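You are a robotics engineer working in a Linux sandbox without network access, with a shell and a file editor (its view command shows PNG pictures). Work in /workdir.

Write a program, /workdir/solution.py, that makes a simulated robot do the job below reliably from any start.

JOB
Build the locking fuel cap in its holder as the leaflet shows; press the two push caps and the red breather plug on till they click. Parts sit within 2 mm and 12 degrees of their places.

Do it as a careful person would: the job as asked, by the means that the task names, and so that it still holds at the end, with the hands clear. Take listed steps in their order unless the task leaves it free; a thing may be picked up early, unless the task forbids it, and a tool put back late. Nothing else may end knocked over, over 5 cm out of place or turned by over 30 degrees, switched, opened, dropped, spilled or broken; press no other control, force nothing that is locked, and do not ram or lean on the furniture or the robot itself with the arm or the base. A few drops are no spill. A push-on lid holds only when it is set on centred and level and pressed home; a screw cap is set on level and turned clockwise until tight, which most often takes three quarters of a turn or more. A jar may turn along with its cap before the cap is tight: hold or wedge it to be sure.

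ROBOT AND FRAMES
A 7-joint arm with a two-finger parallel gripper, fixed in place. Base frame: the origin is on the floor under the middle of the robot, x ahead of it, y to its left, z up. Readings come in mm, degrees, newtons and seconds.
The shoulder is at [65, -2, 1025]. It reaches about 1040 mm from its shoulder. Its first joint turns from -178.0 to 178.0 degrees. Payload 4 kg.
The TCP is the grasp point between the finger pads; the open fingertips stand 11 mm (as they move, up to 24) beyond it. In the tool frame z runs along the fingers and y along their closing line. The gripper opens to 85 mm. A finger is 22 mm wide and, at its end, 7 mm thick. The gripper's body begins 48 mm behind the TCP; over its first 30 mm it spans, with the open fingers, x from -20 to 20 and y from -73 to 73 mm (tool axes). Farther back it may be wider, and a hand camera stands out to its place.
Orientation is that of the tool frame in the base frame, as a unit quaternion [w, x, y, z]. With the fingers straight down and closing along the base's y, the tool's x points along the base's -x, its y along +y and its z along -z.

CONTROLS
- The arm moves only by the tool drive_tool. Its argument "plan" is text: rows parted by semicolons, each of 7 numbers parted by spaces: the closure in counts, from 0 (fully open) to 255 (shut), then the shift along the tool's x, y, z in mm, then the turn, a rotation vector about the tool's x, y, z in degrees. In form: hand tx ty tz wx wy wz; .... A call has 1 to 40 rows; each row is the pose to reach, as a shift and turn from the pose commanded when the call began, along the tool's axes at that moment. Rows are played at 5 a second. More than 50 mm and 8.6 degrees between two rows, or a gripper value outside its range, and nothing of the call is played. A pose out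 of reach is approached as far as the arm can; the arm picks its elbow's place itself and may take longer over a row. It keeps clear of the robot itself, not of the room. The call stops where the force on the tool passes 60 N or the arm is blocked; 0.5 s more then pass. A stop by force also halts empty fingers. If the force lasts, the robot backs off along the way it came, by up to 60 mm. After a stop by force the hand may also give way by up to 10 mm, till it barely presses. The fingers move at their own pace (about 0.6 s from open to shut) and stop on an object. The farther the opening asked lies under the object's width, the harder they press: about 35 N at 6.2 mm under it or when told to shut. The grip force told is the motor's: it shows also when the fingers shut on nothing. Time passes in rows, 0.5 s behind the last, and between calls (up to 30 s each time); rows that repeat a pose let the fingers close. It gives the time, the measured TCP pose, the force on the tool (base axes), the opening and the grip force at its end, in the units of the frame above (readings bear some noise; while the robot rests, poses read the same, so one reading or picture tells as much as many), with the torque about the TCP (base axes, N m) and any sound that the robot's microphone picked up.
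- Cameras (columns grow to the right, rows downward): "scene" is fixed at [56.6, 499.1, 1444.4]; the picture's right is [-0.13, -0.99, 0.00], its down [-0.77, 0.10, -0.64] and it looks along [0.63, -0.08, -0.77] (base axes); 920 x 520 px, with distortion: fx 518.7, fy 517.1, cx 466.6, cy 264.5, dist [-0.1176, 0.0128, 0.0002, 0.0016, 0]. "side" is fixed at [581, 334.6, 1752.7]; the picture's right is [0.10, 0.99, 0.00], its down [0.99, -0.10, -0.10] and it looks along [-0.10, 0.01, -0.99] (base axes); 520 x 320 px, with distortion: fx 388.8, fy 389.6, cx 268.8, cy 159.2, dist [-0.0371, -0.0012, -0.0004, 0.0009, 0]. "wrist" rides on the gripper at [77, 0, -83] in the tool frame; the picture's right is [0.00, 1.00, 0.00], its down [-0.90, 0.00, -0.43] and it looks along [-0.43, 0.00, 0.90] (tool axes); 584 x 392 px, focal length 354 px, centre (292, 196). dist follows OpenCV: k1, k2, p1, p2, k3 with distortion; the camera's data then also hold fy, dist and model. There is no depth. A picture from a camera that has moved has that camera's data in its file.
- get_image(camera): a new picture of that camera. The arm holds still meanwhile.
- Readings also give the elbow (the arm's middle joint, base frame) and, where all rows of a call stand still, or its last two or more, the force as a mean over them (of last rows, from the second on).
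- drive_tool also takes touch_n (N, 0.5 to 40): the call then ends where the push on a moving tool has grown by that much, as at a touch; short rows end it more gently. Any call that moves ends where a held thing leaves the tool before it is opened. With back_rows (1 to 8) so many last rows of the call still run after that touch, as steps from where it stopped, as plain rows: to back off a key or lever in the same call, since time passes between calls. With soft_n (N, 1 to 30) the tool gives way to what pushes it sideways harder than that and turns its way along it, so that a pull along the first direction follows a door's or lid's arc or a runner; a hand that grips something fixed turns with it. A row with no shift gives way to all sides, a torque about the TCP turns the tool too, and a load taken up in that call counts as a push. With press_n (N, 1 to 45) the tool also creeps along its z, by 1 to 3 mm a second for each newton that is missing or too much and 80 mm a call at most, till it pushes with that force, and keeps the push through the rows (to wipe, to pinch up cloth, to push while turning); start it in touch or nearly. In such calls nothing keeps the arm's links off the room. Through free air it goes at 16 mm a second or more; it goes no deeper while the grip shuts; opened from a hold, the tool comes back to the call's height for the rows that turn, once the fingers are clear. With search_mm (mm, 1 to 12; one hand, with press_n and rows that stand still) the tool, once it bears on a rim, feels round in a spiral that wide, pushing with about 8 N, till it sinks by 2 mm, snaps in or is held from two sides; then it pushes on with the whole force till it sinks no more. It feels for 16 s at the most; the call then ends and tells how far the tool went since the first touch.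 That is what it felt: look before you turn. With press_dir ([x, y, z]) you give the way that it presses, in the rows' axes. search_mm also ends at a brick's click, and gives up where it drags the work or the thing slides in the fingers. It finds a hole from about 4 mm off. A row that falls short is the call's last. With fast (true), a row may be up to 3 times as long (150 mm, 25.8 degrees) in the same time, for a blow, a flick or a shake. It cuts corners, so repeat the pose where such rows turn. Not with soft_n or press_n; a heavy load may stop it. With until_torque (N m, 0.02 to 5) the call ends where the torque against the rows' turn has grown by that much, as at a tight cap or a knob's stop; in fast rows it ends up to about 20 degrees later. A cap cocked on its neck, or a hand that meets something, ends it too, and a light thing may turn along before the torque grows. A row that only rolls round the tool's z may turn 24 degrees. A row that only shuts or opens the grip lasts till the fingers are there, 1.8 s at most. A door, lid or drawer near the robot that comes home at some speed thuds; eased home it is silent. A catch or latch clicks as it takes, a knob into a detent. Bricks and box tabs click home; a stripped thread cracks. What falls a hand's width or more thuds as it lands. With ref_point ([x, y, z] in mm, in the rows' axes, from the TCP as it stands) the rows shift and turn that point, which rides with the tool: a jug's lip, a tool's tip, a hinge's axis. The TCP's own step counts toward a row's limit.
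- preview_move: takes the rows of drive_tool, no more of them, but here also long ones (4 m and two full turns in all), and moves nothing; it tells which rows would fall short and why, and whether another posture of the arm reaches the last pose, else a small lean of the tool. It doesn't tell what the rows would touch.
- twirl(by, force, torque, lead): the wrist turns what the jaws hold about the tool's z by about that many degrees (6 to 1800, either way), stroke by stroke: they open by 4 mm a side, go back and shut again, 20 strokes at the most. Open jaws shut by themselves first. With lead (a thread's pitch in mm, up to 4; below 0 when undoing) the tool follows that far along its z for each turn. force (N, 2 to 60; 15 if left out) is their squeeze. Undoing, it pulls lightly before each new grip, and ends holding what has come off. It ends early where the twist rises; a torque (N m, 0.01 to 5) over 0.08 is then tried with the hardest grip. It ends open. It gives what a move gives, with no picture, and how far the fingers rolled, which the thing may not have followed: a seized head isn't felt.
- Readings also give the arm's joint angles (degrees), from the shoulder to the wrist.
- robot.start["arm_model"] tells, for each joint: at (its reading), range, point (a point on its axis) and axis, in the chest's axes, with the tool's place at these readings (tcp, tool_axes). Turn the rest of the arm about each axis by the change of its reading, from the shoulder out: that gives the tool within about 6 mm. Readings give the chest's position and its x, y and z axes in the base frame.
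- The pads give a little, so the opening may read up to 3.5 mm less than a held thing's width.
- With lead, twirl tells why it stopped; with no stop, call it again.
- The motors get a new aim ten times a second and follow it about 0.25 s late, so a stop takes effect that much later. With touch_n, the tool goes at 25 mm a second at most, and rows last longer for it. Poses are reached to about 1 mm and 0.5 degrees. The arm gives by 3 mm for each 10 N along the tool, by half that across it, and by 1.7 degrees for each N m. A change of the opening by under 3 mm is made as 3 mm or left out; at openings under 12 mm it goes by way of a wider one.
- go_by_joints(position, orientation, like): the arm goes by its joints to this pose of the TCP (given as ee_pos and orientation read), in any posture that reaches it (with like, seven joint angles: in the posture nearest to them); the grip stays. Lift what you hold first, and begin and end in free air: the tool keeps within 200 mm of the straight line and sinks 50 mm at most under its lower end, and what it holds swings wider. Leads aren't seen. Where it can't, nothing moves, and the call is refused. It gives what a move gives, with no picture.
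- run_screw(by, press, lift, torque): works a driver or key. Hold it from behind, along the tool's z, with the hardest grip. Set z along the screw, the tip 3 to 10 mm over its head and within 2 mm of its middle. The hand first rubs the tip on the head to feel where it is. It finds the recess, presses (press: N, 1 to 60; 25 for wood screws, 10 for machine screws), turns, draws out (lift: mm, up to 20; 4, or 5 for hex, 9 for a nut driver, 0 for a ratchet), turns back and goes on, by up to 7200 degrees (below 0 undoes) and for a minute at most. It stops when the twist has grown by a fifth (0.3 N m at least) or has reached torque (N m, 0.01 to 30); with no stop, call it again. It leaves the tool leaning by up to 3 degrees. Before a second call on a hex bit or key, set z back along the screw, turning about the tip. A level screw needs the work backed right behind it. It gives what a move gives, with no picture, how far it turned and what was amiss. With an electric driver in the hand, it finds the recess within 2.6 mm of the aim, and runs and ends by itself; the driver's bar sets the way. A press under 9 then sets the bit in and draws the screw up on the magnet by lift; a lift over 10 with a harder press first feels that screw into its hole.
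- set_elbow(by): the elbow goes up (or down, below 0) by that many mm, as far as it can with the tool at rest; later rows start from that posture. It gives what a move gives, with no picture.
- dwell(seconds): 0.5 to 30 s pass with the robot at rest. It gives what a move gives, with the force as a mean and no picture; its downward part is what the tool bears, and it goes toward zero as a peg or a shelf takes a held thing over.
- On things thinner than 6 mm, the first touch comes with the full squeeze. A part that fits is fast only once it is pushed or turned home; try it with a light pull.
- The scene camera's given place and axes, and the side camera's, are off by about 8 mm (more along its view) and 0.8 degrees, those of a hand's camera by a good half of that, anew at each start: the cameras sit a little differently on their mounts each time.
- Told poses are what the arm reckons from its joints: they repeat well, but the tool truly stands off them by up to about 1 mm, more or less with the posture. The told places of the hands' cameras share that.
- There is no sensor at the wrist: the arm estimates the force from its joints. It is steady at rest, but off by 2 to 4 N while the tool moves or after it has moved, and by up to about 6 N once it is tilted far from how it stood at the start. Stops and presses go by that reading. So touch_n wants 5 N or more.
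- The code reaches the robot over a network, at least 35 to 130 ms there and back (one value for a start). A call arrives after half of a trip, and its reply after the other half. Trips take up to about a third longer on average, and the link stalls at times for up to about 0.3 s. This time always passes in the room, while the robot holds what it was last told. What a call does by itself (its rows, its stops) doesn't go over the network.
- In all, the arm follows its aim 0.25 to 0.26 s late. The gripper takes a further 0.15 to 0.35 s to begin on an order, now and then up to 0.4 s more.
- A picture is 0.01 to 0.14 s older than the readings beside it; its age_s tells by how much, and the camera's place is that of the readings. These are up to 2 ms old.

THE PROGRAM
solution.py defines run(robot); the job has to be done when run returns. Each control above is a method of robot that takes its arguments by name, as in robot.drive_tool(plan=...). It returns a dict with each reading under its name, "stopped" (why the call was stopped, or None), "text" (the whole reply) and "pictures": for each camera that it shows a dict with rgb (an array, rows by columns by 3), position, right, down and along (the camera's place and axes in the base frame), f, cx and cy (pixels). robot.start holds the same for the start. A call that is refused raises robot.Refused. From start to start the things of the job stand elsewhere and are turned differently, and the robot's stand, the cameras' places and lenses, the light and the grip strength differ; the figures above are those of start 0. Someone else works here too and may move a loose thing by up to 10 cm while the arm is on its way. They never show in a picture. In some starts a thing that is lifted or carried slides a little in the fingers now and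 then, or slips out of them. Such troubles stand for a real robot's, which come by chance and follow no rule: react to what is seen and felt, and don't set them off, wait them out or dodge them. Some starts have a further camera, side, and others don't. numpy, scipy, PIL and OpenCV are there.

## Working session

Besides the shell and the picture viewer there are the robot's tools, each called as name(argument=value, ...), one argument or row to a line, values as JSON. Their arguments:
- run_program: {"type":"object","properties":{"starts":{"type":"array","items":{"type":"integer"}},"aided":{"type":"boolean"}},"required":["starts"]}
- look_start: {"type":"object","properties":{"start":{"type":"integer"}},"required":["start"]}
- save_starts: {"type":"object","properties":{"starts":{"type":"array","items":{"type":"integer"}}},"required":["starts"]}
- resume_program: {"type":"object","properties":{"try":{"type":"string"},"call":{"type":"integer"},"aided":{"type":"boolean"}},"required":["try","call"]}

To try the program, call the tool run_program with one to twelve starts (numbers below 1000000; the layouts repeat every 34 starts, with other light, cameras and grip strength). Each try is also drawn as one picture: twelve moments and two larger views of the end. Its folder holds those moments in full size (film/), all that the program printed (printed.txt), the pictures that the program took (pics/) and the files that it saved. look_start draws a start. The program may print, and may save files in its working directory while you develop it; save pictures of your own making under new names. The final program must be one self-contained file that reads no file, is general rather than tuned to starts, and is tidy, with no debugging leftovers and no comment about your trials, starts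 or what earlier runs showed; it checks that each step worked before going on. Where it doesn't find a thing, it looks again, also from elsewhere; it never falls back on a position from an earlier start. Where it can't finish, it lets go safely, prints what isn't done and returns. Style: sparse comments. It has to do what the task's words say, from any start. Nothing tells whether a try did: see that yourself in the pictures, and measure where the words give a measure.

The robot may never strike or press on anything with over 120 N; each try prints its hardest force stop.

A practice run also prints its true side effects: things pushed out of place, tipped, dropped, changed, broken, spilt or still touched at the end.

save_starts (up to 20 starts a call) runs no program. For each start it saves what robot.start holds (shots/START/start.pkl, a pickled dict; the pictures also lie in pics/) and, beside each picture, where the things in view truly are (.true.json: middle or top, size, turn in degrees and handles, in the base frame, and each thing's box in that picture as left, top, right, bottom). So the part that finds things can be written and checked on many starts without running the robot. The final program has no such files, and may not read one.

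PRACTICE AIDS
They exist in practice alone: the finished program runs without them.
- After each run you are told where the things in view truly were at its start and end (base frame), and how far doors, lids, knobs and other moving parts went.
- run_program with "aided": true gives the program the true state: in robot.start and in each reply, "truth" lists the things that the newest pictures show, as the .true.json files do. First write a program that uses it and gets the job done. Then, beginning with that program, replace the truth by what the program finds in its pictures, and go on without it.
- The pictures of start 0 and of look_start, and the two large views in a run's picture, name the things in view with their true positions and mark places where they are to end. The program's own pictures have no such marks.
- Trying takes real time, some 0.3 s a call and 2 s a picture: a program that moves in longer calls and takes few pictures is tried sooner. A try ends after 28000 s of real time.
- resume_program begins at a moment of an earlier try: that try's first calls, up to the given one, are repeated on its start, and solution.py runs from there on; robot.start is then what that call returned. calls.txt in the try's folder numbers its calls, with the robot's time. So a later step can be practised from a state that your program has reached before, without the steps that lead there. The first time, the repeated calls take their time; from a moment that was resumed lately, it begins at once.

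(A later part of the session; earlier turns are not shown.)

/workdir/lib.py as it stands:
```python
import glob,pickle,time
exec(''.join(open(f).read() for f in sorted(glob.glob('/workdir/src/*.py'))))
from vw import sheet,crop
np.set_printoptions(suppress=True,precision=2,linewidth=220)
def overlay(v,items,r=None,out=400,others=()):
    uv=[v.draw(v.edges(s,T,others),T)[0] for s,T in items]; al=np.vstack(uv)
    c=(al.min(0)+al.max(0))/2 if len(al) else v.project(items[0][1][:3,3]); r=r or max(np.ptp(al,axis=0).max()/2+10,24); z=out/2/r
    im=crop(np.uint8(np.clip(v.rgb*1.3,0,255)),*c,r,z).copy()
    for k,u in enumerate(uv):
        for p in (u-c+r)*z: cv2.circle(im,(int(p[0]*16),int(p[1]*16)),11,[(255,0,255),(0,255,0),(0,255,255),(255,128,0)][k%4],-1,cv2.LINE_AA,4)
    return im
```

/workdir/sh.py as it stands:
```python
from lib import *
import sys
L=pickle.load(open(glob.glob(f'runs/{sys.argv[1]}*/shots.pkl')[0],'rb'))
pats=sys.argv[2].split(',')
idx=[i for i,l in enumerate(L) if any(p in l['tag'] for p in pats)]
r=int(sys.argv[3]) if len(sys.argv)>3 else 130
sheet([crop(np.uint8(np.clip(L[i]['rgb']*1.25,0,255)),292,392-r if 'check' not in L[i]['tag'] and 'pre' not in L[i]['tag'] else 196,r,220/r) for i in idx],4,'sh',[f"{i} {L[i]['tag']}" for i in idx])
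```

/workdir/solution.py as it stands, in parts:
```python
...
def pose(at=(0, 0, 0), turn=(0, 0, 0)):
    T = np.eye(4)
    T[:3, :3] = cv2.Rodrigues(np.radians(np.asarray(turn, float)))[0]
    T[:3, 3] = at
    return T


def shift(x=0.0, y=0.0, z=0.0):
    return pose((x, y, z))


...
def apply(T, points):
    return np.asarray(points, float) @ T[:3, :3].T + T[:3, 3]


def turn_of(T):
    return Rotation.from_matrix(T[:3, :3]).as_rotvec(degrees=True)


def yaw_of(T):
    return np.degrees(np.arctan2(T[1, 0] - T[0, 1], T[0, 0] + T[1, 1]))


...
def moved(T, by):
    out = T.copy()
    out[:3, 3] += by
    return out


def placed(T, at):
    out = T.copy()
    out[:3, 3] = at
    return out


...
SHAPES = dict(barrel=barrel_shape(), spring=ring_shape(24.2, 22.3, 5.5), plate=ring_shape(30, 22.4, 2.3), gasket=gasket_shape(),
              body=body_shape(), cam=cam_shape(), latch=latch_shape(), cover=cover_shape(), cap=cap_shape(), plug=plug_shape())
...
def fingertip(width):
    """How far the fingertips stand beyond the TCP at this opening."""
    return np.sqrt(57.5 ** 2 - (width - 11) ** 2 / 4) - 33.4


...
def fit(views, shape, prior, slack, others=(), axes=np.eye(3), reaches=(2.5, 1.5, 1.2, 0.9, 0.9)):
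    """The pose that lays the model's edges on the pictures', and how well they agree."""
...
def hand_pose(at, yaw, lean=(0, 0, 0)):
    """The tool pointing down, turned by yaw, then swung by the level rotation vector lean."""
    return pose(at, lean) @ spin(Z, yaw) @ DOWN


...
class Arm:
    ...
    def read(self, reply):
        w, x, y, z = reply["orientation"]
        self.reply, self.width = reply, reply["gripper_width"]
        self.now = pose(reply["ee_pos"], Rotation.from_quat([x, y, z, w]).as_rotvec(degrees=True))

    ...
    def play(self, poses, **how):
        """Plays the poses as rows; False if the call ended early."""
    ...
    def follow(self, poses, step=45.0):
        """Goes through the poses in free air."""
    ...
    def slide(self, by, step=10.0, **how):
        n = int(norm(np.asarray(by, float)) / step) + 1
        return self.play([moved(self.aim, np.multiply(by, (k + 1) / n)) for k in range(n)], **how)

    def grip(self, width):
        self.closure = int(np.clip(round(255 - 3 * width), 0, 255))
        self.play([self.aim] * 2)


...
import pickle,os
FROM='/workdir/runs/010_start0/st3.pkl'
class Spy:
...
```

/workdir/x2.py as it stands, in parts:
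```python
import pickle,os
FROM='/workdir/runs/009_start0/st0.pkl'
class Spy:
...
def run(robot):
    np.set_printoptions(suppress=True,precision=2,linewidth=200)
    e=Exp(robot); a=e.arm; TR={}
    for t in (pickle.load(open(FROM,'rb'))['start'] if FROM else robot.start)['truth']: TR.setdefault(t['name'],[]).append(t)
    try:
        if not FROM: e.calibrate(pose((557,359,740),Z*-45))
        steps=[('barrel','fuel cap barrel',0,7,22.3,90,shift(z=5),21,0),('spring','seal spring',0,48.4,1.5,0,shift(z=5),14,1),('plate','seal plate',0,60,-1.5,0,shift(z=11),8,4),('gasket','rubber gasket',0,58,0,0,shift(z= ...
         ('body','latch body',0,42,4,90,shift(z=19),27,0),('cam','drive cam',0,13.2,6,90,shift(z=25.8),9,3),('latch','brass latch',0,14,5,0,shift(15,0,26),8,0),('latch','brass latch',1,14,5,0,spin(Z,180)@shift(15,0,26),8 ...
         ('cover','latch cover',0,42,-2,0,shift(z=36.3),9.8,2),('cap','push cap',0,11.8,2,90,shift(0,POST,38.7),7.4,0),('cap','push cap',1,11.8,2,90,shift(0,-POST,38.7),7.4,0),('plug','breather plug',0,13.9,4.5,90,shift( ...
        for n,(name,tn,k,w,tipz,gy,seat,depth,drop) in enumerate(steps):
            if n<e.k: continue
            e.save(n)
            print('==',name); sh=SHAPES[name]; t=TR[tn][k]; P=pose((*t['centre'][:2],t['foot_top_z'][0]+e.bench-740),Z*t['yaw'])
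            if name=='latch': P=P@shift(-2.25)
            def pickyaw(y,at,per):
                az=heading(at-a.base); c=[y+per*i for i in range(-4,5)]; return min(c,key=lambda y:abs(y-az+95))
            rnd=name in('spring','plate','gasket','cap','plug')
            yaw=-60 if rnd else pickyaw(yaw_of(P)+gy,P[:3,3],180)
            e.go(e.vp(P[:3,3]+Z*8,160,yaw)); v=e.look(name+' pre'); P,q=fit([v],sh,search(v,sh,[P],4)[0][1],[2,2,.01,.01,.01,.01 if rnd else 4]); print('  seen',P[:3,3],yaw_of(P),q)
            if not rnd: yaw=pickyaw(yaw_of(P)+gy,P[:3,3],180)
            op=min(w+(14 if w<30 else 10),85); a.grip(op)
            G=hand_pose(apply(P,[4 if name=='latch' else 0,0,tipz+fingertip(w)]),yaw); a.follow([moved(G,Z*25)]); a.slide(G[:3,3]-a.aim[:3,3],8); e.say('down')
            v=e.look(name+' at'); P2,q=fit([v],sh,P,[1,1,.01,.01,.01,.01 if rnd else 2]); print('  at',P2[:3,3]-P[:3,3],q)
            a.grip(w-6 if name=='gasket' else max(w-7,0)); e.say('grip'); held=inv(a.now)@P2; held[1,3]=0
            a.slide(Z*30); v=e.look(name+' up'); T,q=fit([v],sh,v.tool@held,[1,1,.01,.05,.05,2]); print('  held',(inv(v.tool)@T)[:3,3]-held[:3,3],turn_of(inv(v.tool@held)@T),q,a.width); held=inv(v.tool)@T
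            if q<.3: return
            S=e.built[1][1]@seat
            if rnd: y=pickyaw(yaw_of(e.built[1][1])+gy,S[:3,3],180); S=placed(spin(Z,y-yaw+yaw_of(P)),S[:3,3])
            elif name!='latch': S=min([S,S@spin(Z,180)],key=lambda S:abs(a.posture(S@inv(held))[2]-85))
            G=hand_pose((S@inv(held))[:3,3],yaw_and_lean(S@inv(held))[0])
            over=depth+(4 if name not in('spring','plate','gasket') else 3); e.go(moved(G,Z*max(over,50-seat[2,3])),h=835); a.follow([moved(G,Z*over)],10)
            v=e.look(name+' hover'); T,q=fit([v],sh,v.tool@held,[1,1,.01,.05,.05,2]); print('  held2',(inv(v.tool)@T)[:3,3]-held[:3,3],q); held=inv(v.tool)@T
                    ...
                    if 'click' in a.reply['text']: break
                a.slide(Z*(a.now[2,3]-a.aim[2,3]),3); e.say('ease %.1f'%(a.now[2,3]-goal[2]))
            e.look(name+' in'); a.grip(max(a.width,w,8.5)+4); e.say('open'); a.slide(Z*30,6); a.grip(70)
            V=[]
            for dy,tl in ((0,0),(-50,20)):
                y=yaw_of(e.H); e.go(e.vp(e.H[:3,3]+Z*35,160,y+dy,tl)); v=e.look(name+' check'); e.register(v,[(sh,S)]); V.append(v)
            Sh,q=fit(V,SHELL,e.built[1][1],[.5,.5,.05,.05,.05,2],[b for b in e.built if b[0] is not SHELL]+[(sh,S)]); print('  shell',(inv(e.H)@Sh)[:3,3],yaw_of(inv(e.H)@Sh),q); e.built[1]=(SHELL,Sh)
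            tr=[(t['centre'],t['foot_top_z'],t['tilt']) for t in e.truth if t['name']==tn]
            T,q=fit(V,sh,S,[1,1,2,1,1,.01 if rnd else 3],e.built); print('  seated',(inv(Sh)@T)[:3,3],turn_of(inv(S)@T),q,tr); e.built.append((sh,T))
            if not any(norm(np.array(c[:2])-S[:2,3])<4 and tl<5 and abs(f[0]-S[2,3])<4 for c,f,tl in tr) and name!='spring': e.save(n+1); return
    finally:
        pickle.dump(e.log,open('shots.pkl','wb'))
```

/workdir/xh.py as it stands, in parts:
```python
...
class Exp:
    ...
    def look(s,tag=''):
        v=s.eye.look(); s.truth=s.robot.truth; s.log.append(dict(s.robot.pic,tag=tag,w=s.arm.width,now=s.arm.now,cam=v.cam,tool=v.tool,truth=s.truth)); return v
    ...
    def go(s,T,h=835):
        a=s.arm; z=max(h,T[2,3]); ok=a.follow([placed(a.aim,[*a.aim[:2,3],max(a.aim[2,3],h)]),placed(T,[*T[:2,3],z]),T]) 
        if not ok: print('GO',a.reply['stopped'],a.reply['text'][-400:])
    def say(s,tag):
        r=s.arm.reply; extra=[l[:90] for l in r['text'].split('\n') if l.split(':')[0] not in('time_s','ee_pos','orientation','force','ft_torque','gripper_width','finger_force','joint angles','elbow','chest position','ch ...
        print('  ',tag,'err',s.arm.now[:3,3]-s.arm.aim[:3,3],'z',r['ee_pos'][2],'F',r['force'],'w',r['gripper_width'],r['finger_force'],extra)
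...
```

resume_program(
  try="010_start0",
  call=82,
  aided=true,
)

```text
start 0: the program ran to its end; ended at 162 s after 43 calls; force stops 0; side effects: none; picture: runs/013_start0/film.png
truly, at the start (base frame, mm): fuel cap barrel middle [412.0, 339.0, 755.0], turned -75.0 degrees; seal spring middle [364.0, 548.0, 763.0], turned -58.0 degrees; seal plate middle [415.0, 466.0, 761.0], turned -58.0 degrees; rubber gasket middle [282.0, 497.0, 762.0], turned -58.0 degrees; latch body middle [503.0, 573.0, 749.0], turned 21.0 degrees; drive cam middle [602.0, 267.0, 745.0], turned -11.0 degrees; brass latch middle [717.0, 197.0, 757.0], turned -50.0 degrees; brass latch middle [748.0, 148.0, 757.0], turned -64.0 degrees; latch cover middle [748.0, 249.0, 761.0], turned -48.0 degrees; push cap middle [491.0, 318.0, 745.0], turned 162.0 degrees; push cap middle [486.0, 269.0, 745.0], turned 7.0 degrees; breather plug middle [571.0, 458.0, 746.0], turned 97.0 degrees; ring board middle [348.0, 481.0, 751.0], turned -58.0 degrees
truly, at the end (base frame, mm): fuel cap barrel middle [558.0, 360.0, 768.0], turned 135.0 degrees; seal plate middle [558.0, 360.0, 760.0], turned -43.0 degrees; rubber gasket middle [286.0, 500.0, 762.0], turned -62.0 degrees; latch body middle [503.0, 573.0, 749.0], turned 21.0 degrees; drive cam middle [602.0, 267.0, 745.0], turned -11.0 degrees; brass latch middle [717.0, 197.0, 757.0], turned -50.0 degrees; brass latch middle [748.0, 148.0, 757.0], turned -64.0 degrees; latch cover middle [748.0, 249.0, 761.0], turned -48.0 degrees; push cap middle [491.0, 318.0, 745.0], turned 162.0 degrees; push cap middle [486.0, 269.0, 745.0], turned 7.0 degrees; breather plug middle [571.0, 458.0, 746.0], turned 97.0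 degrees; ring board middle [351.0, 483.0, 751.0], turned -59.0 degrees; fuel cap shell middle [558.0, 359.0, 771.0], turned -44.0 degrees
== 36 [282.57 497.08 760.22] 0.8898502358733477
   down err [-0.19 -0.19 -0.32] z 780.5 F [-0.3, 1.4, 1.4] w 13.1 0.0 []
   grip err [-0.39 -0.29  1.18] z 782.0 F [-1.1, 0.7, 3.8] w 8.1 23.6 []
[([283.0, 497.0, 763.0], [760.0, 766.0], 1)]
   up4 err [-0.49 -0.29  0.98] z 785.8 F [0.2, 1.3, 2.8] w 6.9 20.9 []
   up24 err [0. 0. 0.] z 795.6 F [0.0, 1.7, 0.2] w 4.4 0.0 ['stopped in row 4: the held thing left the tool; the commanded pose is now the measured one']
[([287.0, 500.0, 764.0], [758.0, 769.0], 5)]
[-0.14 -0.86  0.87] [-1.37 -0.74 -0.  ] 0.1383240622388554
== 28 [283.61 497.69 760.22] 0.8949286770588812
   down err [-0.01  0.15 -0.37] z 782.7 F [-0.4, 1.7, 0.1] w 13.1 0.1 []
   grip err [-1.71  0.45  2.83] z 785.9 F [-2.6, 1.2, 5.4] w 0.0 25.0 []
[([285.0, 499.0, 762.0], [760.0, 765.0], 0)]
   up4 err [-0.21  0.45  0.63] z 787.7 F [-0.4, 2.5, -0.6] w 0.0 25.4 []
   up24 err [ 0.09 -0.45 -0.27] z 806.8 F [-0.2, 2.9, 0.9] w 0.0 25.1 []
[([285.0, 499.0, 762.0], [760.0, 765.0], 0)]
[0.2  0.26 0.56] [-1.8 -0.2  0. ] -0.04419952315224549
== 36 [282.75 497.02 760.22] 0.8830271243537153
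   down err [0.03 0.27 0.08] z 780.9 F [-0.7, 1.7, 1.2] w 12.9 0.1 []
   grip err [-1.67  1.17  2.48] z 783.3 F [-2.6, 2.2, 5.5] w 0.0 28.2 []
[([286.0, 500.0, 762.0], [760.0, 765.0], 0)]
   up4 err [-0.17 -0.03 -0.12] z 784.7 F [-0.1, 2.5, -0.2] w 0.0 28.3 []
   up24 err [-0.57  0.27  0.38] z 805.2 F [0.0, 2.2, 0.4] w 0.0 28.4 []
[([286.0, 500.0, 762.0], [760.0, 765.0], 0)]
[0.35 1.15 0.8 ] [ 2.66 -1.75 -0.  ] 0.0442610181142526
```

```bash
cd /workdir; python sh.py 013 'g ' 150
```

```text
(no output)
```

View /workdir/pics/sh.png

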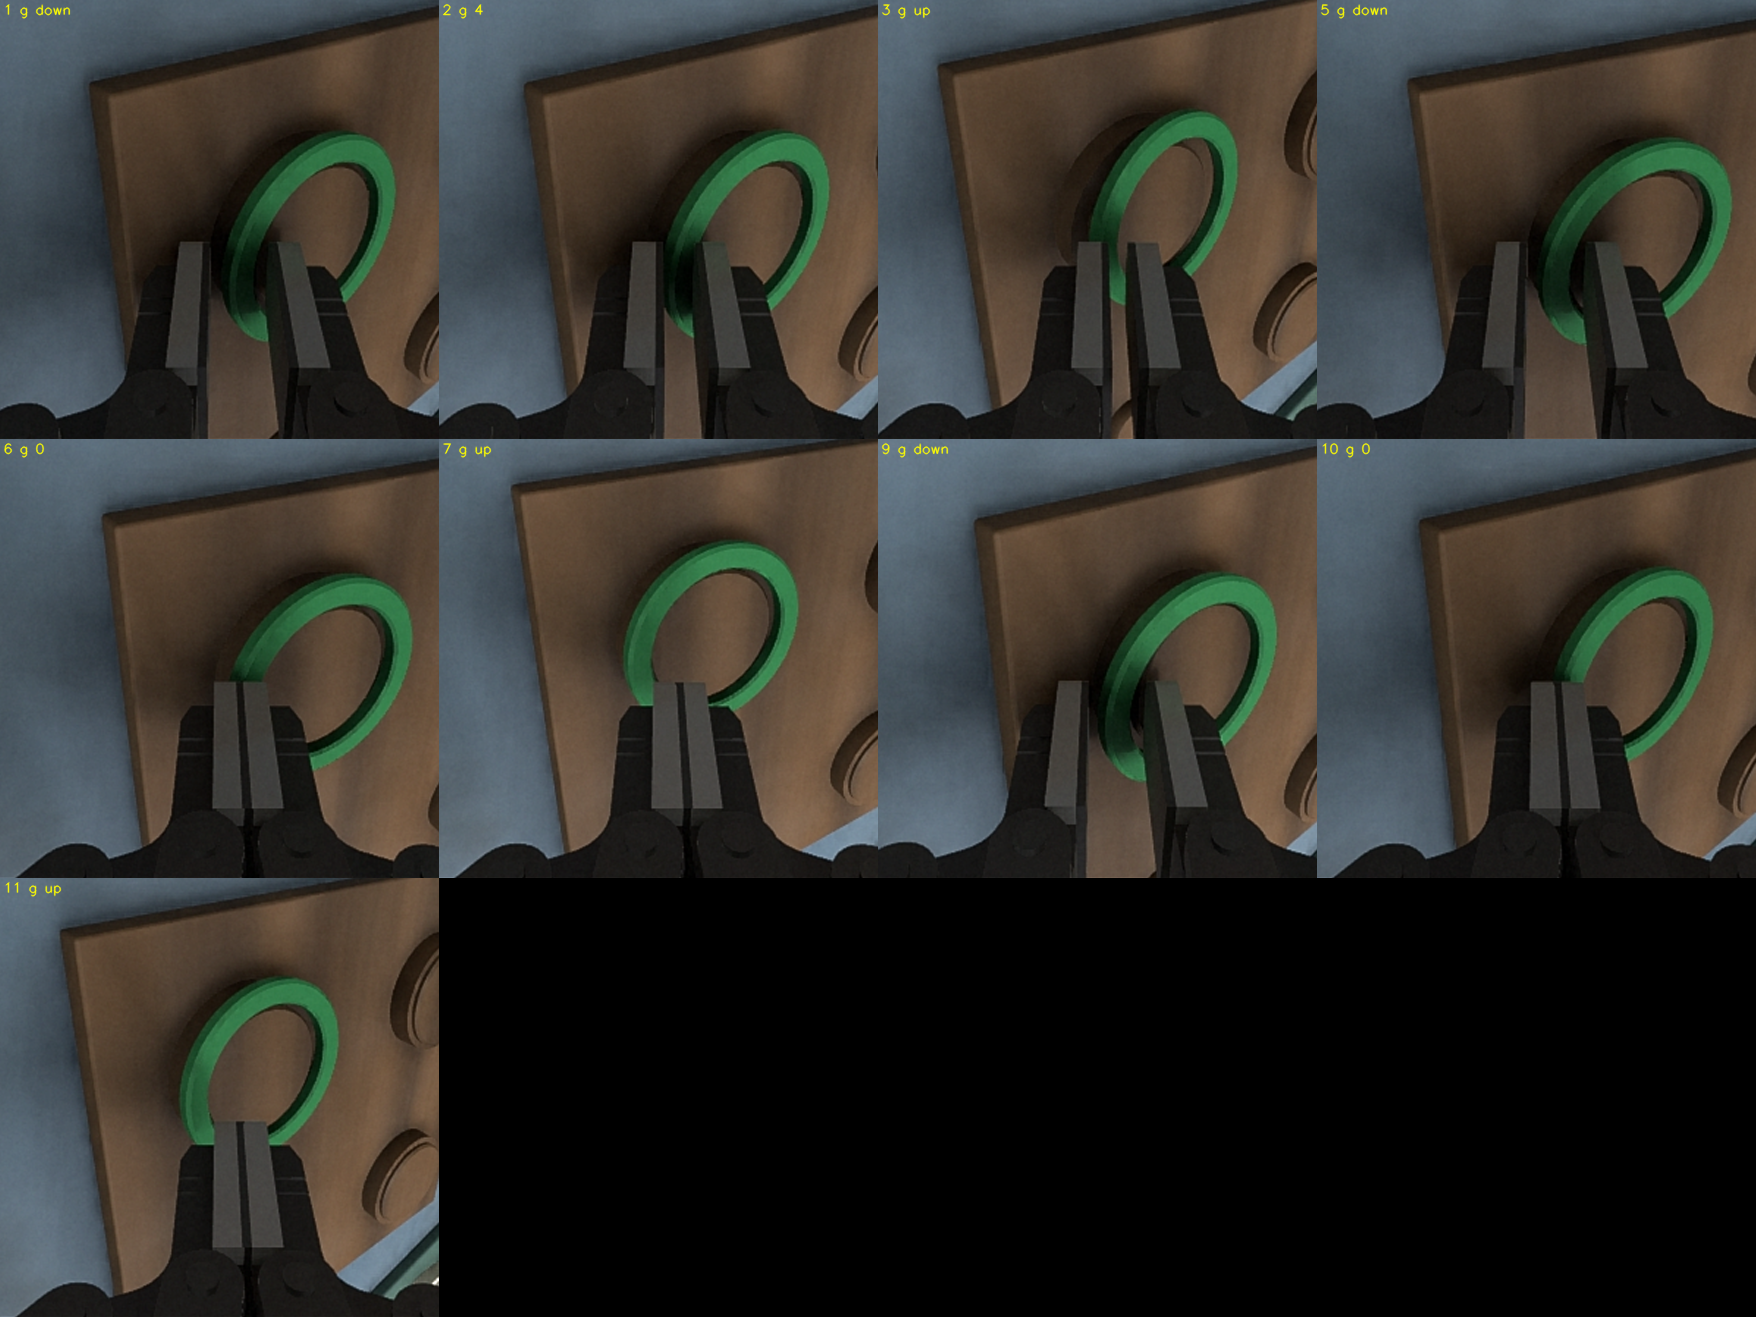

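```bash
cd /workdir; cat > x3.py <<'E'
def run(robot):
    np.set_printoptions(suppress=True,precision=2,linewidth=200)
    e=Exp(robot); a=e.arm; sh=SHAPES['gasket']
    tr=lambda:[(t['centre'],t['foot_top_z'],t['tilt']) for t in e.truth if 'gasket' in t['name']]
    try:
        P=pose((282.46,496.85,760.22)); yaw=-60
        for w in (57.67,57.33,57,56.67,56.33):
            a.grip(63); G=hand_pose(apply(P,[0,0,-3.5+fingertip(56)]),yaw); e.go(moved(G,Z*20),h=790)
            v=e.look('pre'); P,q=fit([v],sh,P,[2,2,.01,.01,.01,.01]); print('==',w,P[:3,3],q)
            if q<.6: return
            G=hand_pose(apply(P,[0,0,-3.5+fingertip(56)]),yaw)
            a.slide(G[:3,3]-a.aim[:3,3],5)
            a.grip(w); e.say('grip'); a.play([a.aim]*3); e.say('wait'); z0=a.now[2,3]
            a.slide(Z*8,2); e.say('up8'); v=e.look('g up'); T,q=fit([v],sh,moved(P,Z*(a.now[2,3]-z0)),[1,1,1,1,1,.01]); print(tr(),T[:3,3]-P[:3,3],a.now[2,3]-z0,turn_of(T),q)
            if q>.6:
                up=a.aim; a.follow([moved(up,Z*60),moved(up,(60,0,60)),moved(up,Z*60),up]); e.say('shake');  v=e.look('g shaken'); T,q=fit([v],sh,T,[1,1,1,1,1,.01]); print(tr(),T[:3,3]-P[:3,3],a.now[2,3]-z0,turn_of(T),q)
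            a.slide(Z*-7.5,3); a.grip(63)
    finally:
        pickle.dump(e.log,open('shots.pkl','wb'))
E
cat src/*.py xh.py x3.py > solution.py; python -c "import solution"
```

```text
(no output)
```

resume_program(
  try="010_start0",
  call=82,
  aided=true,
)

```text
start 0: the program ran to its end; ended at 150 s after 40 calls; force stops 0; side effects: none; picture: runs/014_start0/film.png
truly, at the start (base frame, mm): fuel cap barrel middle [412.0, 339.0, 755.0], turned -75.0 degrees; seal spring middle [364.0, 548.0, 763.0], turned -58.0 degrees; seal plate middle [415.0, 466.0, 761.0], turned -58.0 degrees; rubber gasket middle [282.0, 497.0, 762.0], turned -58.0 degrees; latch body middle [503.0, 573.0, 749.0], turned 21.0 degrees; drive cam middle [602.0, 267.0, 745.0], turned -11.0 degrees; brass latch middle [717.0, 197.0, 757.0], turned -50.0 degrees; brass latch middle [748.0, 148.0, 757.0], turned -64.0 degrees; latch cover middle [748.0, 249.0, 761.0], turned -48.0 degrees; push cap middle [491.0, 318.0, 745.0], turned 162.0 degrees; push cap middle [486.0, 269.0, 745.0], turned 7.0 degrees; breather plug middle [571.0, 458.0, 746.0], turned 97.0 degrees; ring board middle [348.0, 481.0, 751.0], turned -58.0 degrees
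truly, at the end (base frame, mm): seal plate middle [558.0, 360.0, 760.0], turned -43.0 degrees; rubber gasket middle [326.0, 495.0, 760.0], turned -60.0 degrees; latch body middle [503.0, 573.0, 749.0], turned 21.0 degrees; brass latch middle [717.0, 197.0, 757.0], turned -50.0 degrees; brass latch middle [748.0, 148.0, 757.0], turned -64.0 degrees; latch cover middle [748.0, 249.0, 761.0], turned -48.0 degrees; breather plug middle [571.0, 458.0, 746.0], turned 97.0 degrees; ring board middle [348.0, 481.0, 751.0], turned -58.0 degrees; fuel cap shell middle [558.0, 359.0, 771.0], turned -44.0 degrees; leaflet middle [692.0, 647.0, 873.0], turned -44.0 degrees
== 57.67 [282.48 496.86 760.22] 0.9036593215532674
   grip err [-0.18 -0.46  0.86] z 777.1 F [-0.1, 0.3, 0.3] w 58.0 0.2 []
   wait err [-0.18 -0.46  0.86] z 777.1 F [-0.2, 0.4, 0.4] w 58.0 0.0 []
   up8 err [-0.28 -0.26  0.46] z 784.7 F [-0.1, 0.0, 0.4] w 58.0 0.2 []
[([282.0, 497.0, 770.0], [768.0, 773.0], 0)] [-0.58  0.03  7.58] 7.600000000000023 [ 0.2  -0.27  0.  ] 0.7959156400806128
   shake err [ 0.29 -0.04  0.47] z 784.9 F [0.3, 0.1, 0.8] w 58.0 0.4 []
[([282.0, 497.0, 770.0], [768.0, 773.0], 0)] [-0.16 -0.27  7.46] 7.7999999999999545 [ 0.15 -0.23  0.  ] 0.8001964017902061
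== 57.33 [282.24 497.27 760.22] 0.9058884370992919
   grip err [ 0.16 -0.57  0.47] z 776.7 F [0.6, 0.8, -0.7] w 58.0 0.1 []
   wait err [ 0.16 -0.57  0.47] z 776.7 F [0.6, 0.8, -0.7] w 58.0 0.2 []
   up8 err [-0.04 -0.17  0.27] z 784.5 F [-0.1, 1.3, -0.9] w 58.0 0.1 []
[([282.0, 498.0, 770.0], [768.0, 773.0], 0)] [0.09 0.16 7.51] 7.7999999999999545 [ 0.08 -0.05  0.  ] 0.8104206381636083
   shake err [-0.38  0.09 -0.09] z 784.1 F [-0.5, 0.4, 0.0] w 58.0 0.1 []
[([282.0, 498.0, 770.0], [767.0, 772.0], 0)] [-0.47  0.08  7.32] 7.399999999999977 [-0.1   0.08 -0.  ] 0.8177367212571077
== 57 [281.88 497.41 760.22] 0.8826357431160766
   grip err [-0.28  0.09  0.17] z 776.4 F [-0.8, 0.7, -0.8] w 57.5 1.7 []
   wait err [-0.28 -0.01  0.17] z 776.4 F [-0.8, 0.7, -1.0] w 58.0 3.1 []
   up8 err [-0.18 -0.51  0.07] z 784.3 F [-0.5, 0.4, -1.0] w 57.3 0.6 []
[([282.0, 497.0, 770.0], [768.0, 773.0], 0)] [ 0.23 -1.24  6.89] 7.899999999999977 [-0.39 -0.4   0.  ] 0.7985148928994282
   shake err [-0.12 -0.14  0.19] z 784.5 F [0.3, 1.6, -0.1] w 56.8 0.1 []
[([326.0, 495.0, 761.0], [751.0, 771.0], 14)] [ 0.22 -1.54  6.47] 8.100000000000023 [-0.66 -0.09  0.  ] 0.0886789365783033
== 56.67 [281.91 496.8  760.22] 0.2366034391654856
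```

```bash
cd /workdir; cat > x3.py <<'E'
def run(robot):
    np.set_printoptions(suppress=True,precision=2,linewidth=200)
    e=Exp(robot); a=e.arm; sh=SHAPES['gasket']
    tr=lambda:[(t['centre'],t['foot_top_z'],t['tilt']) for t in e.truth if 'gasket' in t['name']]
    wf=lambda:(a.width,a.reply['finger_force'],'L' if a.reply['stopped'] else '')
    try:
        P=pose((282.46,496.85,760.22)); yaw=-60
        a.grip(63); G=hand_pose(apply(P,[0,0,-3.5+fingertip(56)]),yaw); e.go(moved(G,Z*20),h=790); a.slide(G[:3,3]-a.aim[:3,3],5); a.grip(57.67); print(wf())
        a.slide(Z*20,3); P=pose((400,300,740.22)); G=hand_pose(apply(P,[0,0,.7+fingertip(56)]),yaw); a.follow([placed(G,[400,300,a.aim[2,3]]),G],20); a.grip(66); print(wf())
        for w in (57.67,57.33,57,56.33,55,52,48,42,'wall3','wall0'):
            a.follow([hand_pose(P[:3,3]+Z*50,yaw)]); a.grip(63 if type(w)!=str else 18)
            v=e.look('pre'); c=tr()[0][0]; P=pose((c[0],c[1],740.22)); P,q=fit([v],sh,P,[2,2,.01,.01,.01,.01]); print('==',w,P[:3,3],q)
            if type(w)==str: G=hand_pose(apply(P,[0,0,.8+fingertip(7)]),yaw)@shift(0,24.8,0); w=int(w[4:])
            else: G=hand_pose(apply(P,[0,0,.8+fingertip(w)]),yaw)
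            a.follow([moved(G,Z*8)]); a.slide(G[:3,3]-a.aim[:3,3],4)
            a.grip(w); log=[wf()]
            for i in range(2): a.play([a.aim]); log.append(wf())
            z0=a.now[2,3]; a.slide(Z*10,3); log.append(wf()); e.look('g %s'%w); t1=tr()
            up=a.aim; a.follow([moved(up,(50,0,0)),up,moved(up,(50,0,0)),up],25); log.append(wf())
            for i in range(2): a.play([a.aim]*5); log.append(wf())
            v=e.look('s'); print('  ',log,'\n  ',t1,tr(),a.now[2,3]-z0)
            a.slide(Z*-9,3); a.grip(63 if w>20 else 16)
    finally:
        pickle.dump(e.log,open('shots.pkl','wb'))
E
cat src/*.py xh.py x3.py > solution.py; python -c "import solution"
```

```text
(no output)
```

resume_program(
  try="010_start0",
  call=82,
  aided=true,
)

```text
start 0: the program ran to its end; ended at 298 s after 168 calls; force stops 0; side effects: none; picture: runs/015_start0/film.png
truly, at the start (base frame, mm): fuel cap barrel middle [412.0, 339.0, 755.0], turned -75.0 degrees; seal spring middle [364.0, 548.0, 763.0], turned -58.0 degrees; seal plate middle [415.0, 466.0, 761.0], turned -58.0 degrees; rubber gasket middle [282.0, 497.0, 762.0], turned -58.0 degrees; latch body middle [503.0, 573.0, 749.0], turned 21.0 degrees; drive cam middle [602.0, 267.0, 745.0], turned -11.0 degrees; brass latch middle [717.0, 197.0, 757.0], turned -50.0 degrees; brass latch middle [748.0, 148.0, 757.0], turned -64.0 degrees; latch cover middle [748.0, 249.0, 761.0], turned -48.0 degrees; push cap middle [491.0, 318.0, 745.0], turned 162.0 degrees; push cap middle [486.0, 269.0, 745.0], turned 7.0 degrees; breather plug middle [571.0, 458.0, 746.0], turned 97.0 degrees; ring board middle [348.0, 481.0, 751.0], turned -58.0 degrees
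truly, at the end (base frame, mm): fuel cap barrel middle [558.0, 360.0, 768.0], turned 135.0 degrees; seal plate middle [558.0, 360.0, 760.0], turned -43.0 degrees; rubber gasket middle [402.0, 302.0, 742.0], turned -54.0 degrees; latch body middle [503.0, 573.0, 749.0], turned 21.0 degrees; brass latch middle [717.0, 197.0, 757.0], turned -50.0 degrees; brass latch middle [748.0, 148.0, 757.0], turned -64.0 degrees; latch cover middle [748.0, 249.0, 761.0], turned -48.0 degrees; push cap middle [491.0, 318.0, 745.0], turned 162.0 degrees; breather plug middle [571.0, 458.0, 746.0], turned 97.0 degrees; fuel cap shell middle [558.0, 359.0, 771.0], turned -44.0 degrees; ring board middle [348.0, 482.0, 751.0], turned -58.0 degrees; latch board middle [733.0, 175.0, 751.0], turned -58.0 degrees; leaflet middle [692.0, 647.0, 873.0], turned -44.0 degrees
0613445263617
   [(58.0, 0.1, ''), (58.0, 0.0, ''), (58.0, 0.0, ''), (58.0, 0.1, ''), (58.0, 0.1, ''), (58.0, 0.1, ''), (58.0, 0.0, '')] 
   [([400.0, 301.0, 742.0], [740.0, 745.0], 0)] [([400.0, 301.0, 742.0], [740.0, 745.0], 0)] 9.800000000000068
== 57 [399.63 299.97 740.22] 0.8788200784387243
   [(57.3, 0.6, ''), (57.3, 0.9, ''), (57.3, 1.1, ''), (56.8, 0.1, ''), (56.8, 0.1, ''), (56.8, 0.0, ''), (56.8, 0.1, '')] 
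   [([399.0, 300.0, 742.0], [740.0, 745.0], 0)] [([399.0, 300.0, 742.0], [740.0, 745.0], 0)] 10.600000000000023
== 56.33 [399.7  300.   740.22] 0.8871895935205062
   [(56.4, 1.2, ''), (56.8, 0.4, ''), (56.4, 0.4, ''), (56.4, 0.0, ''), (56.4, 0.1, ''), (56.4, 0.0, ''), (56.4, 0.1, '')] 
   [([399.0, 300.0, 742.0], [740.0, 745.0], 0)] [([399.0, 300.0, 742.0], [740.0, 745.0], 0)] 9.799999999999955
== 55 [399.68 300.22 740.22] 0.8907743408574046
   [(55.9, 1.5, ''), (55.9, 0.9, ''), (55.7, 0.1, ''), (55.7, 0.0, ''), (55.7, 0.1, ''), (55.7, 0.1, ''), (55.7, 0.1, '')] 
   [([399.0, 300.0, 742.0], [740.0, 745.0], 0)] [([399.0, 300.0, 742.0], [740.0, 745.0], 0)] 10.299999999999955
== 52 [399.52 299.95 740.22] 0.8752206729382492
   [(52.4, 0.7, ''), (52.9, 0.8, ''), (52.9, 1.2, ''), (52.0, 0.1, ''), (52.0, 0.1, ''), (52.0, 0.0, ''), (52.0, 0.1, '')] 
   [([399.0, 300.0, 742.0], [740.0, 745.0], 0)] [([399.0, 300.0, 742.0], [740.0, 745.0], 0)] 10.0
== 48 [399.35 299.99 740.22] 0.8812360834026123
   [(48.3, 1.1, ''), (48.3, 1.6, ''), (48.3, 1.0, ''), (48.1, 0.1, ''), (48.1, 0.1, ''), (48.1, 0.1, ''), (48.1, 0.1, '')] 
   [([400.0, 301.0, 742.0], [740.0, 745.0], 0)] [([400.0, 301.0, 742.0], [740.0, 745.0], 0)] 5.7999999999999545
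== 42 [400.31 300.53 740.22] 0.8966376599526928
   [(42.8, 1.9, ''), (42.8, 1.3, ''), (42.8, 1.8, ''), (42.8, 1.5, ''), (42.8, 2.6, ''), (42.8, 1.8, ''), (42.8, 2.1, '')] 
   [([401.0, 301.0, 752.0], [750.0, 755.0], 0)] [([401.0, 300.0, 753.0], [750.0, 755.0], 0)] 10.099999999999909
== wall3 [400.59 300.62 740.22] 0.8291736845169063
   [(9.7, 20.9, ''), (9.7, 20.3, ''), (9.7, 20.5, ''), (9.7, 20.3, ''), (9.7, 20.3, ''), (9.7, 20.4, ''), (9.7, 20.0, '')] 
   [([401.0, 301.0, 753.0], [750.0, 755.0], 0)] [([401.0, 301.0, 753.0], [750.0, 756.0], 0)] 10.5
== wall0 [401.46 300.75 740.22] 0.8367725619200989
   [(9.2, 34.9, ''), (9.2, 35.2, ''), (9.2, 34.9, ''), (9.2, 34.7, ''), (9.2, 34.4, ''), (9.2, 34.7, ''), (9.2, 34.7, '')] 
   [([402.0, 301.0, 752.0], [749.0, 754.0], 0)] [([403.0, 301.0, 752.0], [750.0, 755.0], 0)] 9.699999999999932
```

```bash
cd /workdir; head -8 runs/015_start0/printed.txt | cut -c1-200; python sh.py 015 'g 52,g 48,g 42,g 3' 150
```

```text
(58.0, 0.3, '')
(66.0, 0.0, '')
== 57.67 [400.23 300.31 740.22] 0.8695724811492083
   [(58.0, 0.6, ''), (58.0, 0.6, ''), (58.0, 0.5, ''), (58.0, 0.0, ''), (58.0, 0.4, ''), (58.0, 0.2, ''), (58.0, 0.1, '')] 
   [([400.0, 301.0, 752.0], [750.0, 755.0], 0)] [([400.0, 301.0, 752.0], [750.0, 755.0], 0)] 10.0
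== 57.33 [400.05 300.46 740.22] 0.8710613445263617
   [(58.0, 0.1, ''), (58.0, 0.0, ''), (58.0, 0.0, ''), (58.0, 0.1, ''), (58.0, 0.1, ''), (58.0, 0.1, ''), (58.0, 0.0, '')] 
   [([400.0, 301.0, 742.0], [740.0, 745.0], 0)] [([400.0, 301.0, 742.0], [740.0, 745.0], 0)] 9.800000000000068
```

View /workdir/pics/sh.png

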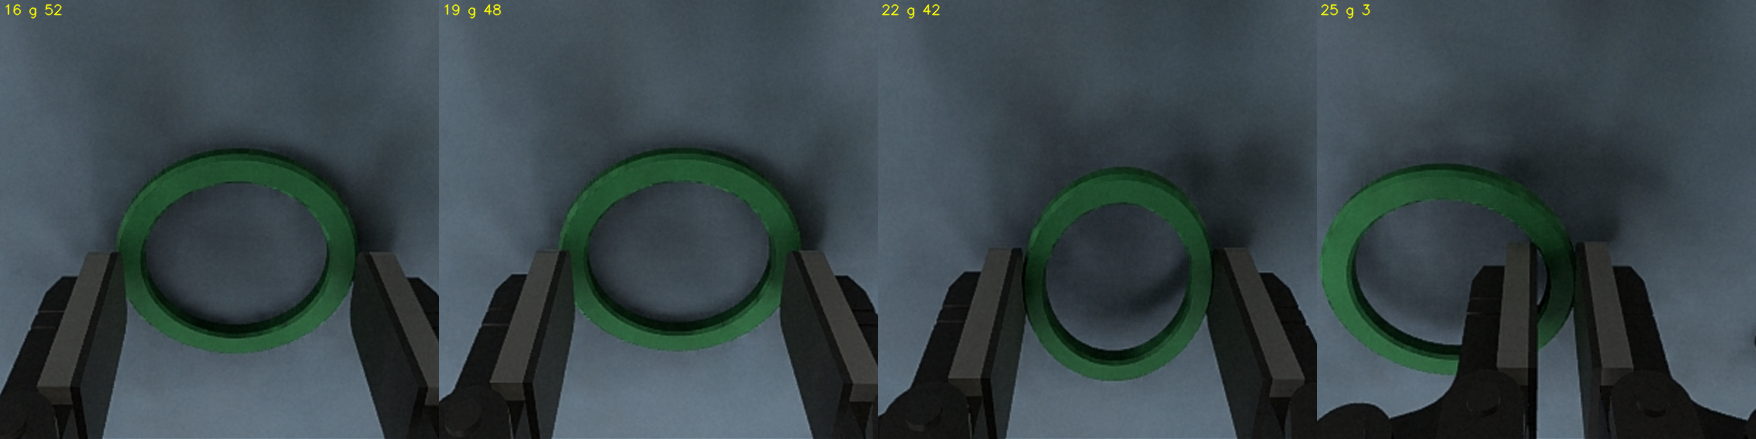

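```bash
cd /workdir; python - <<'E'
s=open('x2.py').read()
s=s.replace("('gasket','rubber gasket',0,58,0,0,shift(z=13.3),5.7,1)","('gasket','rubber gasket',0,58,-2,0,shift(z=13.3),5.7,1.6)")
s=s.replace("a.grip(w-6 if name=='gasket'","a.grip(57.67 if name=='gasket'")
s=s.replace("/workdir/runs/009_start0/st0.pkl","/workdir/runs/010_start0/st3.pkl")
s=s.replace("e.built.append((sh,T))","e.built.append((sh,T if name not in('gasket',) else S))")
open('x2.py','w').write(s)
E
cat src/*.py x2.py > solution.py; python -c "import solution"
```

```text
(no output)
```

resume_program(
  try="010_start0",
  call=82,
  aided=true,
)

```text
start 0: the program ran to its end; ended at 130 s after 23 calls; force stops 0; side effects: none; picture: runs/016_start0/film.png
truly, at the start (base frame, mm): fuel cap barrel middle [412.0, 339.0, 755.0], turned -75.0 degrees; seal spring middle [364.0, 548.0, 763.0], turned -58.0 degrees; seal plate middle [415.0, 466.0, 761.0], turned -58.0 degrees; rubber gasket middle [282.0, 497.0, 762.0], turned -58.0 degrees; latch body middle [503.0, 573.0, 749.0], turned 21.0 degrees; drive cam middle [602.0, 267.0, 745.0], turned -11.0 degrees; brass latch middle [717.0, 197.0, 757.0], turned -50.0 degrees; brass latch middle [748.0, 148.0, 757.0], turned -64.0 degrees; latch cover middle [748.0, 249.0, 761.0], turned -48.0 degrees; push cap middle [491.0, 318.0, 745.0], turned 162.0 degrees; push cap middle [486.0, 269.0, 745.0], turned 7.0 degrees; breather plug middle [571.0, 458.0, 746.0], turned 97.0 degrees; ring board middle [348.0, 481.0, 751.0], turned -58.0 degrees
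truly, at the end (base frame, mm): fuel cap barrel middle [558.0, 360.0, 768.0], turned 135.0 degrees; seal spring middle [558.0, 360.0, 756.0], turned -43.0 degrees; seal plate middle [558.0, 360.0, 760.0], turned -43.0 degrees; rubber gasket middle [558.0, 359.0, 768.0], turned -43.0 degrees; latch body middle [503.0, 573.0, 749.0], turned 21.0 degrees; drive cam middle [602.0, 267.0, 745.0], turned -11.0 degrees; brass latch middle [717.0, 197.0, 757.0], turned -50.0 degrees; brass latch middle [748.0, 148.0, 757.0], turned -64.0 degrees; latch cover middle [748.0, 249.0, 761.0], turned -48.0 degrees; push cap middle [491.0, 318.0, 745.0], turned 162.0 degrees; push cap middle [486.0, 269.0, 745.0], turned 7.0 degrees; breather plug middle [571.0, 458.0, 746.0], turned 97.0 degrees; fuel cap shell middle [557.0, 359.0, 771.0], turned -44.0 degrees; latch board middle [733.0, 175.0, 751.0], turned -58.0 degrees; ring board middle [348.0, 482.0, 751.0], turned -58.0 degrees; leaflet middle [692.0, 647.0, 873.0], turned -44.0 degrees
SAVE 3 call 83
== gasket
  seen [282.47 496.62 760.22] -57.999999984296245 0.9182983642454732
   down err [ 0.23 -0.62  0.2 ] z 777.5 F [-0.1, 0.2, -0.4] w 67.6 0.0 []
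  at [-0.11  0.09 -0.  ] 0.8790139106746567
   grip err [ 0.23 -0.62  0.5 ] z 777.8 F [-0.1, 0.0, 0.1] w 58.0 0.0 []
  held [0.12 0.01 0.  ] [0.01 0.01 0.02] 0.8063422403547452 58.0
  held2 [-0.02  0.01  0.  ] 0.7057670500485532
  reg [-0.22 -0.01 -0.11] 0.7085559435894728 miss [ 1.45 -0.16 -7.61] -0.1982647604850456
   enter 1.6 err [ 0.55 -0.04  0.01] z 780.8 F [-0.1, 0.1, 0.2] w 58.0 0.8 []
   open err [ 0.55 -0.04  0.01] z 780.8 F [-0.3, -0.1, 0.0] w 62.1 0.1 []
  shell [-0.11  0.12  8.1 ] 0.544596321833198 0.8430670381502849
  seated [ 0.29  0.19 17.24] [ 0.31  0.2  -0.  ] 0.8838477028130356 [([558.0, 359.0, 768.0], [766.0, 771.0], 0)]
SAVE 4 call 105
```

```bash
cd /workdir; grep -v -e '  down' -e '  at ' -e '  grip' -e '  open' runs/016_start0/printed.txt | cut -c1-190 | head -70
```

```text
SAVE 3 call 83
== gasket
  seen [282.47 496.62 760.22] -57.999999984296245 0.9182983642454732
  held [0.12 0.01 0.  ] [0.01 0.01 0.02] 0.8063422403547452 58.0
  held2 [-0.02  0.01  0.  ] 0.7057670500485532
  reg [-0.22 -0.01 -0.11] 0.7085559435894728 miss [ 1.45 -0.16 -7.61] -0.1982647604850456
   enter 1.6 err [ 0.55 -0.04  0.01] z 780.8 F [-0.1, 0.1, 0.2] w 58.0 0.8 []
  shell [-0.11  0.12  8.1 ] 0.544596321833198 0.8430670381502849
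  seated [ 0.29  0.19 17.24] [ 0.31  0.2  -0.  ] 0.8838477028130356 [([558.0, 359.0, 768.0], [766.0, 771.0], 0)]
SAVE 4 call 105
```

```bash
cd /workdir; python - <<'E'
s=open('x2.py').read()
s=s.replace("        steps=[('barrel'","""        if e.k==4:
            S=e.built[1][1]; a.grip(47); G=hand_pose(apply(S,[0,0,24+fingertip(47)]),yaw_of(S)); e.go(G)
            for i in range(7):
                a.slide(Z*-1.5,1); e.say('press tip %.1f'%(a.now[2,3]-fingertip(47)-S[2,3]))
                if a.reply['force'][2]>12: break
            a.slide(Z*30); a.grip(70); v=e.look('gasket check'); print([(t['centre'],t['foot_top_z'],t['tilt']) for t in e.truth if 'gasket' in t['name']])
        steps=[('barrel'""")
s=s.replace("/workdir/runs/010_start0/st3.pkl","/workdir/runs/016_start0/st4.pkl")
open('x2.py','w').write(s)
E
cat src/*.py x2.py > solution.py; python -c "import solution"
```

```text
(no output)
```

resume_program(
  try="016_start0",
  call=105,
  aided=true,
)

```text
start 0: the program ran to its end; ended at 184 s after 44 calls; force stops 0; side effects: none; picture: runs/017_start0/film.png
truly, at the start (base frame, mm): fuel cap barrel middle [412.0, 339.0, 755.0], turned -75.0 degrees; seal spring middle [364.0, 548.0, 763.0], turned -58.0 degrees; seal plate middle [415.0, 466.0, 761.0], turned -58.0 degrees; rubber gasket middle [282.0, 497.0, 762.0], turned -58.0 degrees; latch body middle [503.0, 573.0, 749.0], turned 21.0 degrees; drive cam middle [602.0, 267.0, 745.0], turned -11.0 degrees; brass latch middle [717.0, 197.0, 757.0], turned -50.0 degrees; brass latch middle [748.0, 148.0, 757.0], turned -64.0 degrees; latch cover middle [748.0, 249.0, 761.0], turned -48.0 degrees; push cap middle [491.0, 318.0, 745.0], turned 162.0 degrees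; push cap middle [486.0, 269.0, 745.0], turned 7.0 degrees; breather plug middle [571.0, 458.0, 746.0], turned 97.0 degrees; ring board middle [348.0, 481.0, 751.0], turned -58.0 degrees
truly, at the end (base frame, mm): fuel cap barrel middle [558.0, 360.0, 768.0], turned 135.0 degrees; seal plate middle [558.0, 360.0, 760.0], turned -43.0 degrees; rubber gasket middle [558.0, 360.0, 766.0], turned -43.0 degrees; latch body middle [558.0, 360.0, 776.0], turned -44.0 degrees; drive cam middle [524.0, 241.0, 745.0], turned -8.0 degrees; brass latch middle [717.0, 197.0, 757.0], turned -50.0 degrees; brass latch middle [748.0, 148.0, 757.0], turned -64.0 degrees; latch cover middle [748.0, 249.0, 761.0], turned -48.0 degrees; push cap middle [491.0, 318.0, 745.0], turned 162.0 degrees; push cap middle [486.0, 269.0, 745.0], turned 7.0 degrees; breather plug middle [571.0, 458.0, 746.0], turned 97.0 degrees; fuel cap shell middle [558.0, 359.0, 771.0], turned -44.0 degrees; latch board middle [733.0, 175.0, 751.0], turned -58.0 degrees; ring board middle [348.0, 482.0, 751.0], turned -58.0 degrees; leaflet middle [692.0, 647.0, 873.0], turned -44.0 degrees
   press tip 22.8 err [0.15 0.02 0.28] z 792.3 F [-0.2, 0.7, 1.6] w 46.7 0.2 []
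   press tip 22.3 err [0.35 0.12 1.28] z 791.8 F [-0.7, 0.4, 3.7] w 46.7 0.4 []
   press tip 21.8 err [0.45 0.22 2.28] z 791.3 F [-1.4, 0.0, 5.4] w 47.1 0.0 []
   press tip 21.7 err [0.55 0.32 3.68] z 791.2 F [-2.1, -0.5, 7.3] w 47.1 1.0 []
   press tip 21.6 err [0.65 0.32 5.08] z 791.1 F [-2.5, -0.7, 8.8] w 47.6 2.3 []
   press tip 20.3 err [0.75 0.62 5.28] z 789.8 F [-2.9, -0.9, 9.4] w 47.6 2.6 []
   press tip 19.8 err [0.75 0.72 6.28] z 789.3 F [-3.4, -1.4, 11.2] w 48.1 3.0 []
[([558.0, 360.0, 766.0], [763.0, 768.0], 0)]
SAVE 4 call 118
== body
  seen [503.06 573.29 740.22] 21.631526759203773 0.7990917907224185
   down err [ 0.64 -0.19 -1.79] z 764.4 F [-0.3, 0.5, -0.3] w 52.0 0.0 []
  at [-0.02 -0.62  0.  ] 0.8121730446008883
   grip err [ 0.44  0.01 -0.79] z 765.4 F [-0.3, 0.8, -0.1] w 42.1 34.5 []
  held [ 0.42  0.09 -0.  ] [-0.01 -0.   -0.13] 0.7903513504163218 42.1
  held2 [-0.03 -0.   -0.  ] 0.7175754377523363
  reg [-0.22  0.05 -0.43] 0.8082070388856913 miss [ -0.09   0.16 -29.95] -0.03178934198768957
   enter -0.4 err [0. 0. 0.] z 792.5 F [-0.1, 0.5, 1.1] w 42.1 34.5 ['stopped in row 18: the force on the tool changed by as much as was asked; the commanded po']
   open err [0.1 0.  0. ] z 792.5 F [0.0, 0.6, 0.8] w 46.0 0.1 []
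  shell [-0.14  0.12  8.13] 0.4992704585711531 0.8079037511311098
  seated [ 0.08  0.2  19.39] [-0.44 -0.13 -0.12] 0.7091806954123161 [([558.0, 360.0, 776.0], [767.0, 785.0], 0)]
SAVE 5 call 140
== cam
  seen [601.85 266.1  740.22] -10.989563367674384 0.8409088831494255
   down err [-0.25  0.3  -0.91] z 769.4 F [-0.5, 0.1, 0.6] w 27.6 0.1 []
  at [ 0.22  0.28 -0.  ] 0.057194319297510496
   grip err [-0.25  0.3  -0.61] z 769.7 F [-0.6, 0.2, 0.5] w 5.5 0.1 []
  held [-0.33  0.17  0.  ] [0.   0.   0.02] -0.2373002517604559 5.5
```

```bash
cd /workdir; grep -v -e '  down' -e '  at ' -e '  open' -e SAVE runs/017_start0/printed.txt | cut -c1-170 | head -60
```

```text
   press tip 22.8 err [0.15 0.02 0.28] z 792.3 F [-0.2, 0.7, 1.6] w 46.7 0.2 []
   press tip 22.3 err [0.35 0.12 1.28] z 791.8 F [-0.7, 0.4, 3.7] w 46.7 0.4 []
   press tip 21.8 err [0.45 0.22 2.28] z 791.3 F [-1.4, 0.0, 5.4] w 47.1 0.0 []
   press tip 21.7 err [0.55 0.32 3.68] z 791.2 F [-2.1, -0.5, 7.3] w 47.1 1.0 []
   press tip 21.6 err [0.65 0.32 5.08] z 791.1 F [-2.5, -0.7, 8.8] w 47.6 2.3 []
   press tip 20.3 err [0.75 0.62 5.28] z 789.8 F [-2.9, -0.9, 9.4] w 47.6 2.6 []
   press tip 19.8 err [0.75 0.72 6.28] z 789.3 F [-3.4, -1.4, 11.2] w 48.1 3.0 []
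[([558.0, 360.0, 766.0], [763.0, 768.0], 0)]
== body
  seen [503.06 573.29 740.22] 21.631526759203773 0.7990917907224185
   grip err [ 0.44  0.01 -0.79] z 765.4 F [-0.3, 0.8, -0.1] w 42.1 34.5 []
  held [ 0.42  0.09 -0.  ] [-0.01 -0.   -0.13] 0.7903513504163218 42.1
  held2 [-0.03 -0.   -0.  ] 0.7175754377523363
  reg [-0.22  0.05 -0.43] 0.8082070388856913 miss [ -0.09   0.16 -29.95] -0.03178934198768957
   enter -0.4 err [0. 0. 0.] z 792.5 F [-0.1, 0.5, 1.1] w 42.1 34.5 ['stopped in row 18: the force on the tool changed by as much as was asked; the commanded po']
  shell [-0.14  0.12  8.13] 0.4992704585711531 0.8079037511311098
  seated [ 0.08  0.2  19.39] [-0.44 -0.13 -0.12] 0.7091806954123161 [([558.0, 360.0, 776.0], [767.0, 785.0], 0)]
== cam
  seen [601.85 266.1  740.22] -10.989563367674384 0.8409088831494255
   grip err [-0.25  0.3  -0.61] z 769.7 F [-0.6, 0.2, 0.5] w 5.5 0.1 []
  held [-0.33  0.17  0.  ] [0.   0.   0.02] -0.2373002517604559 5.5
```

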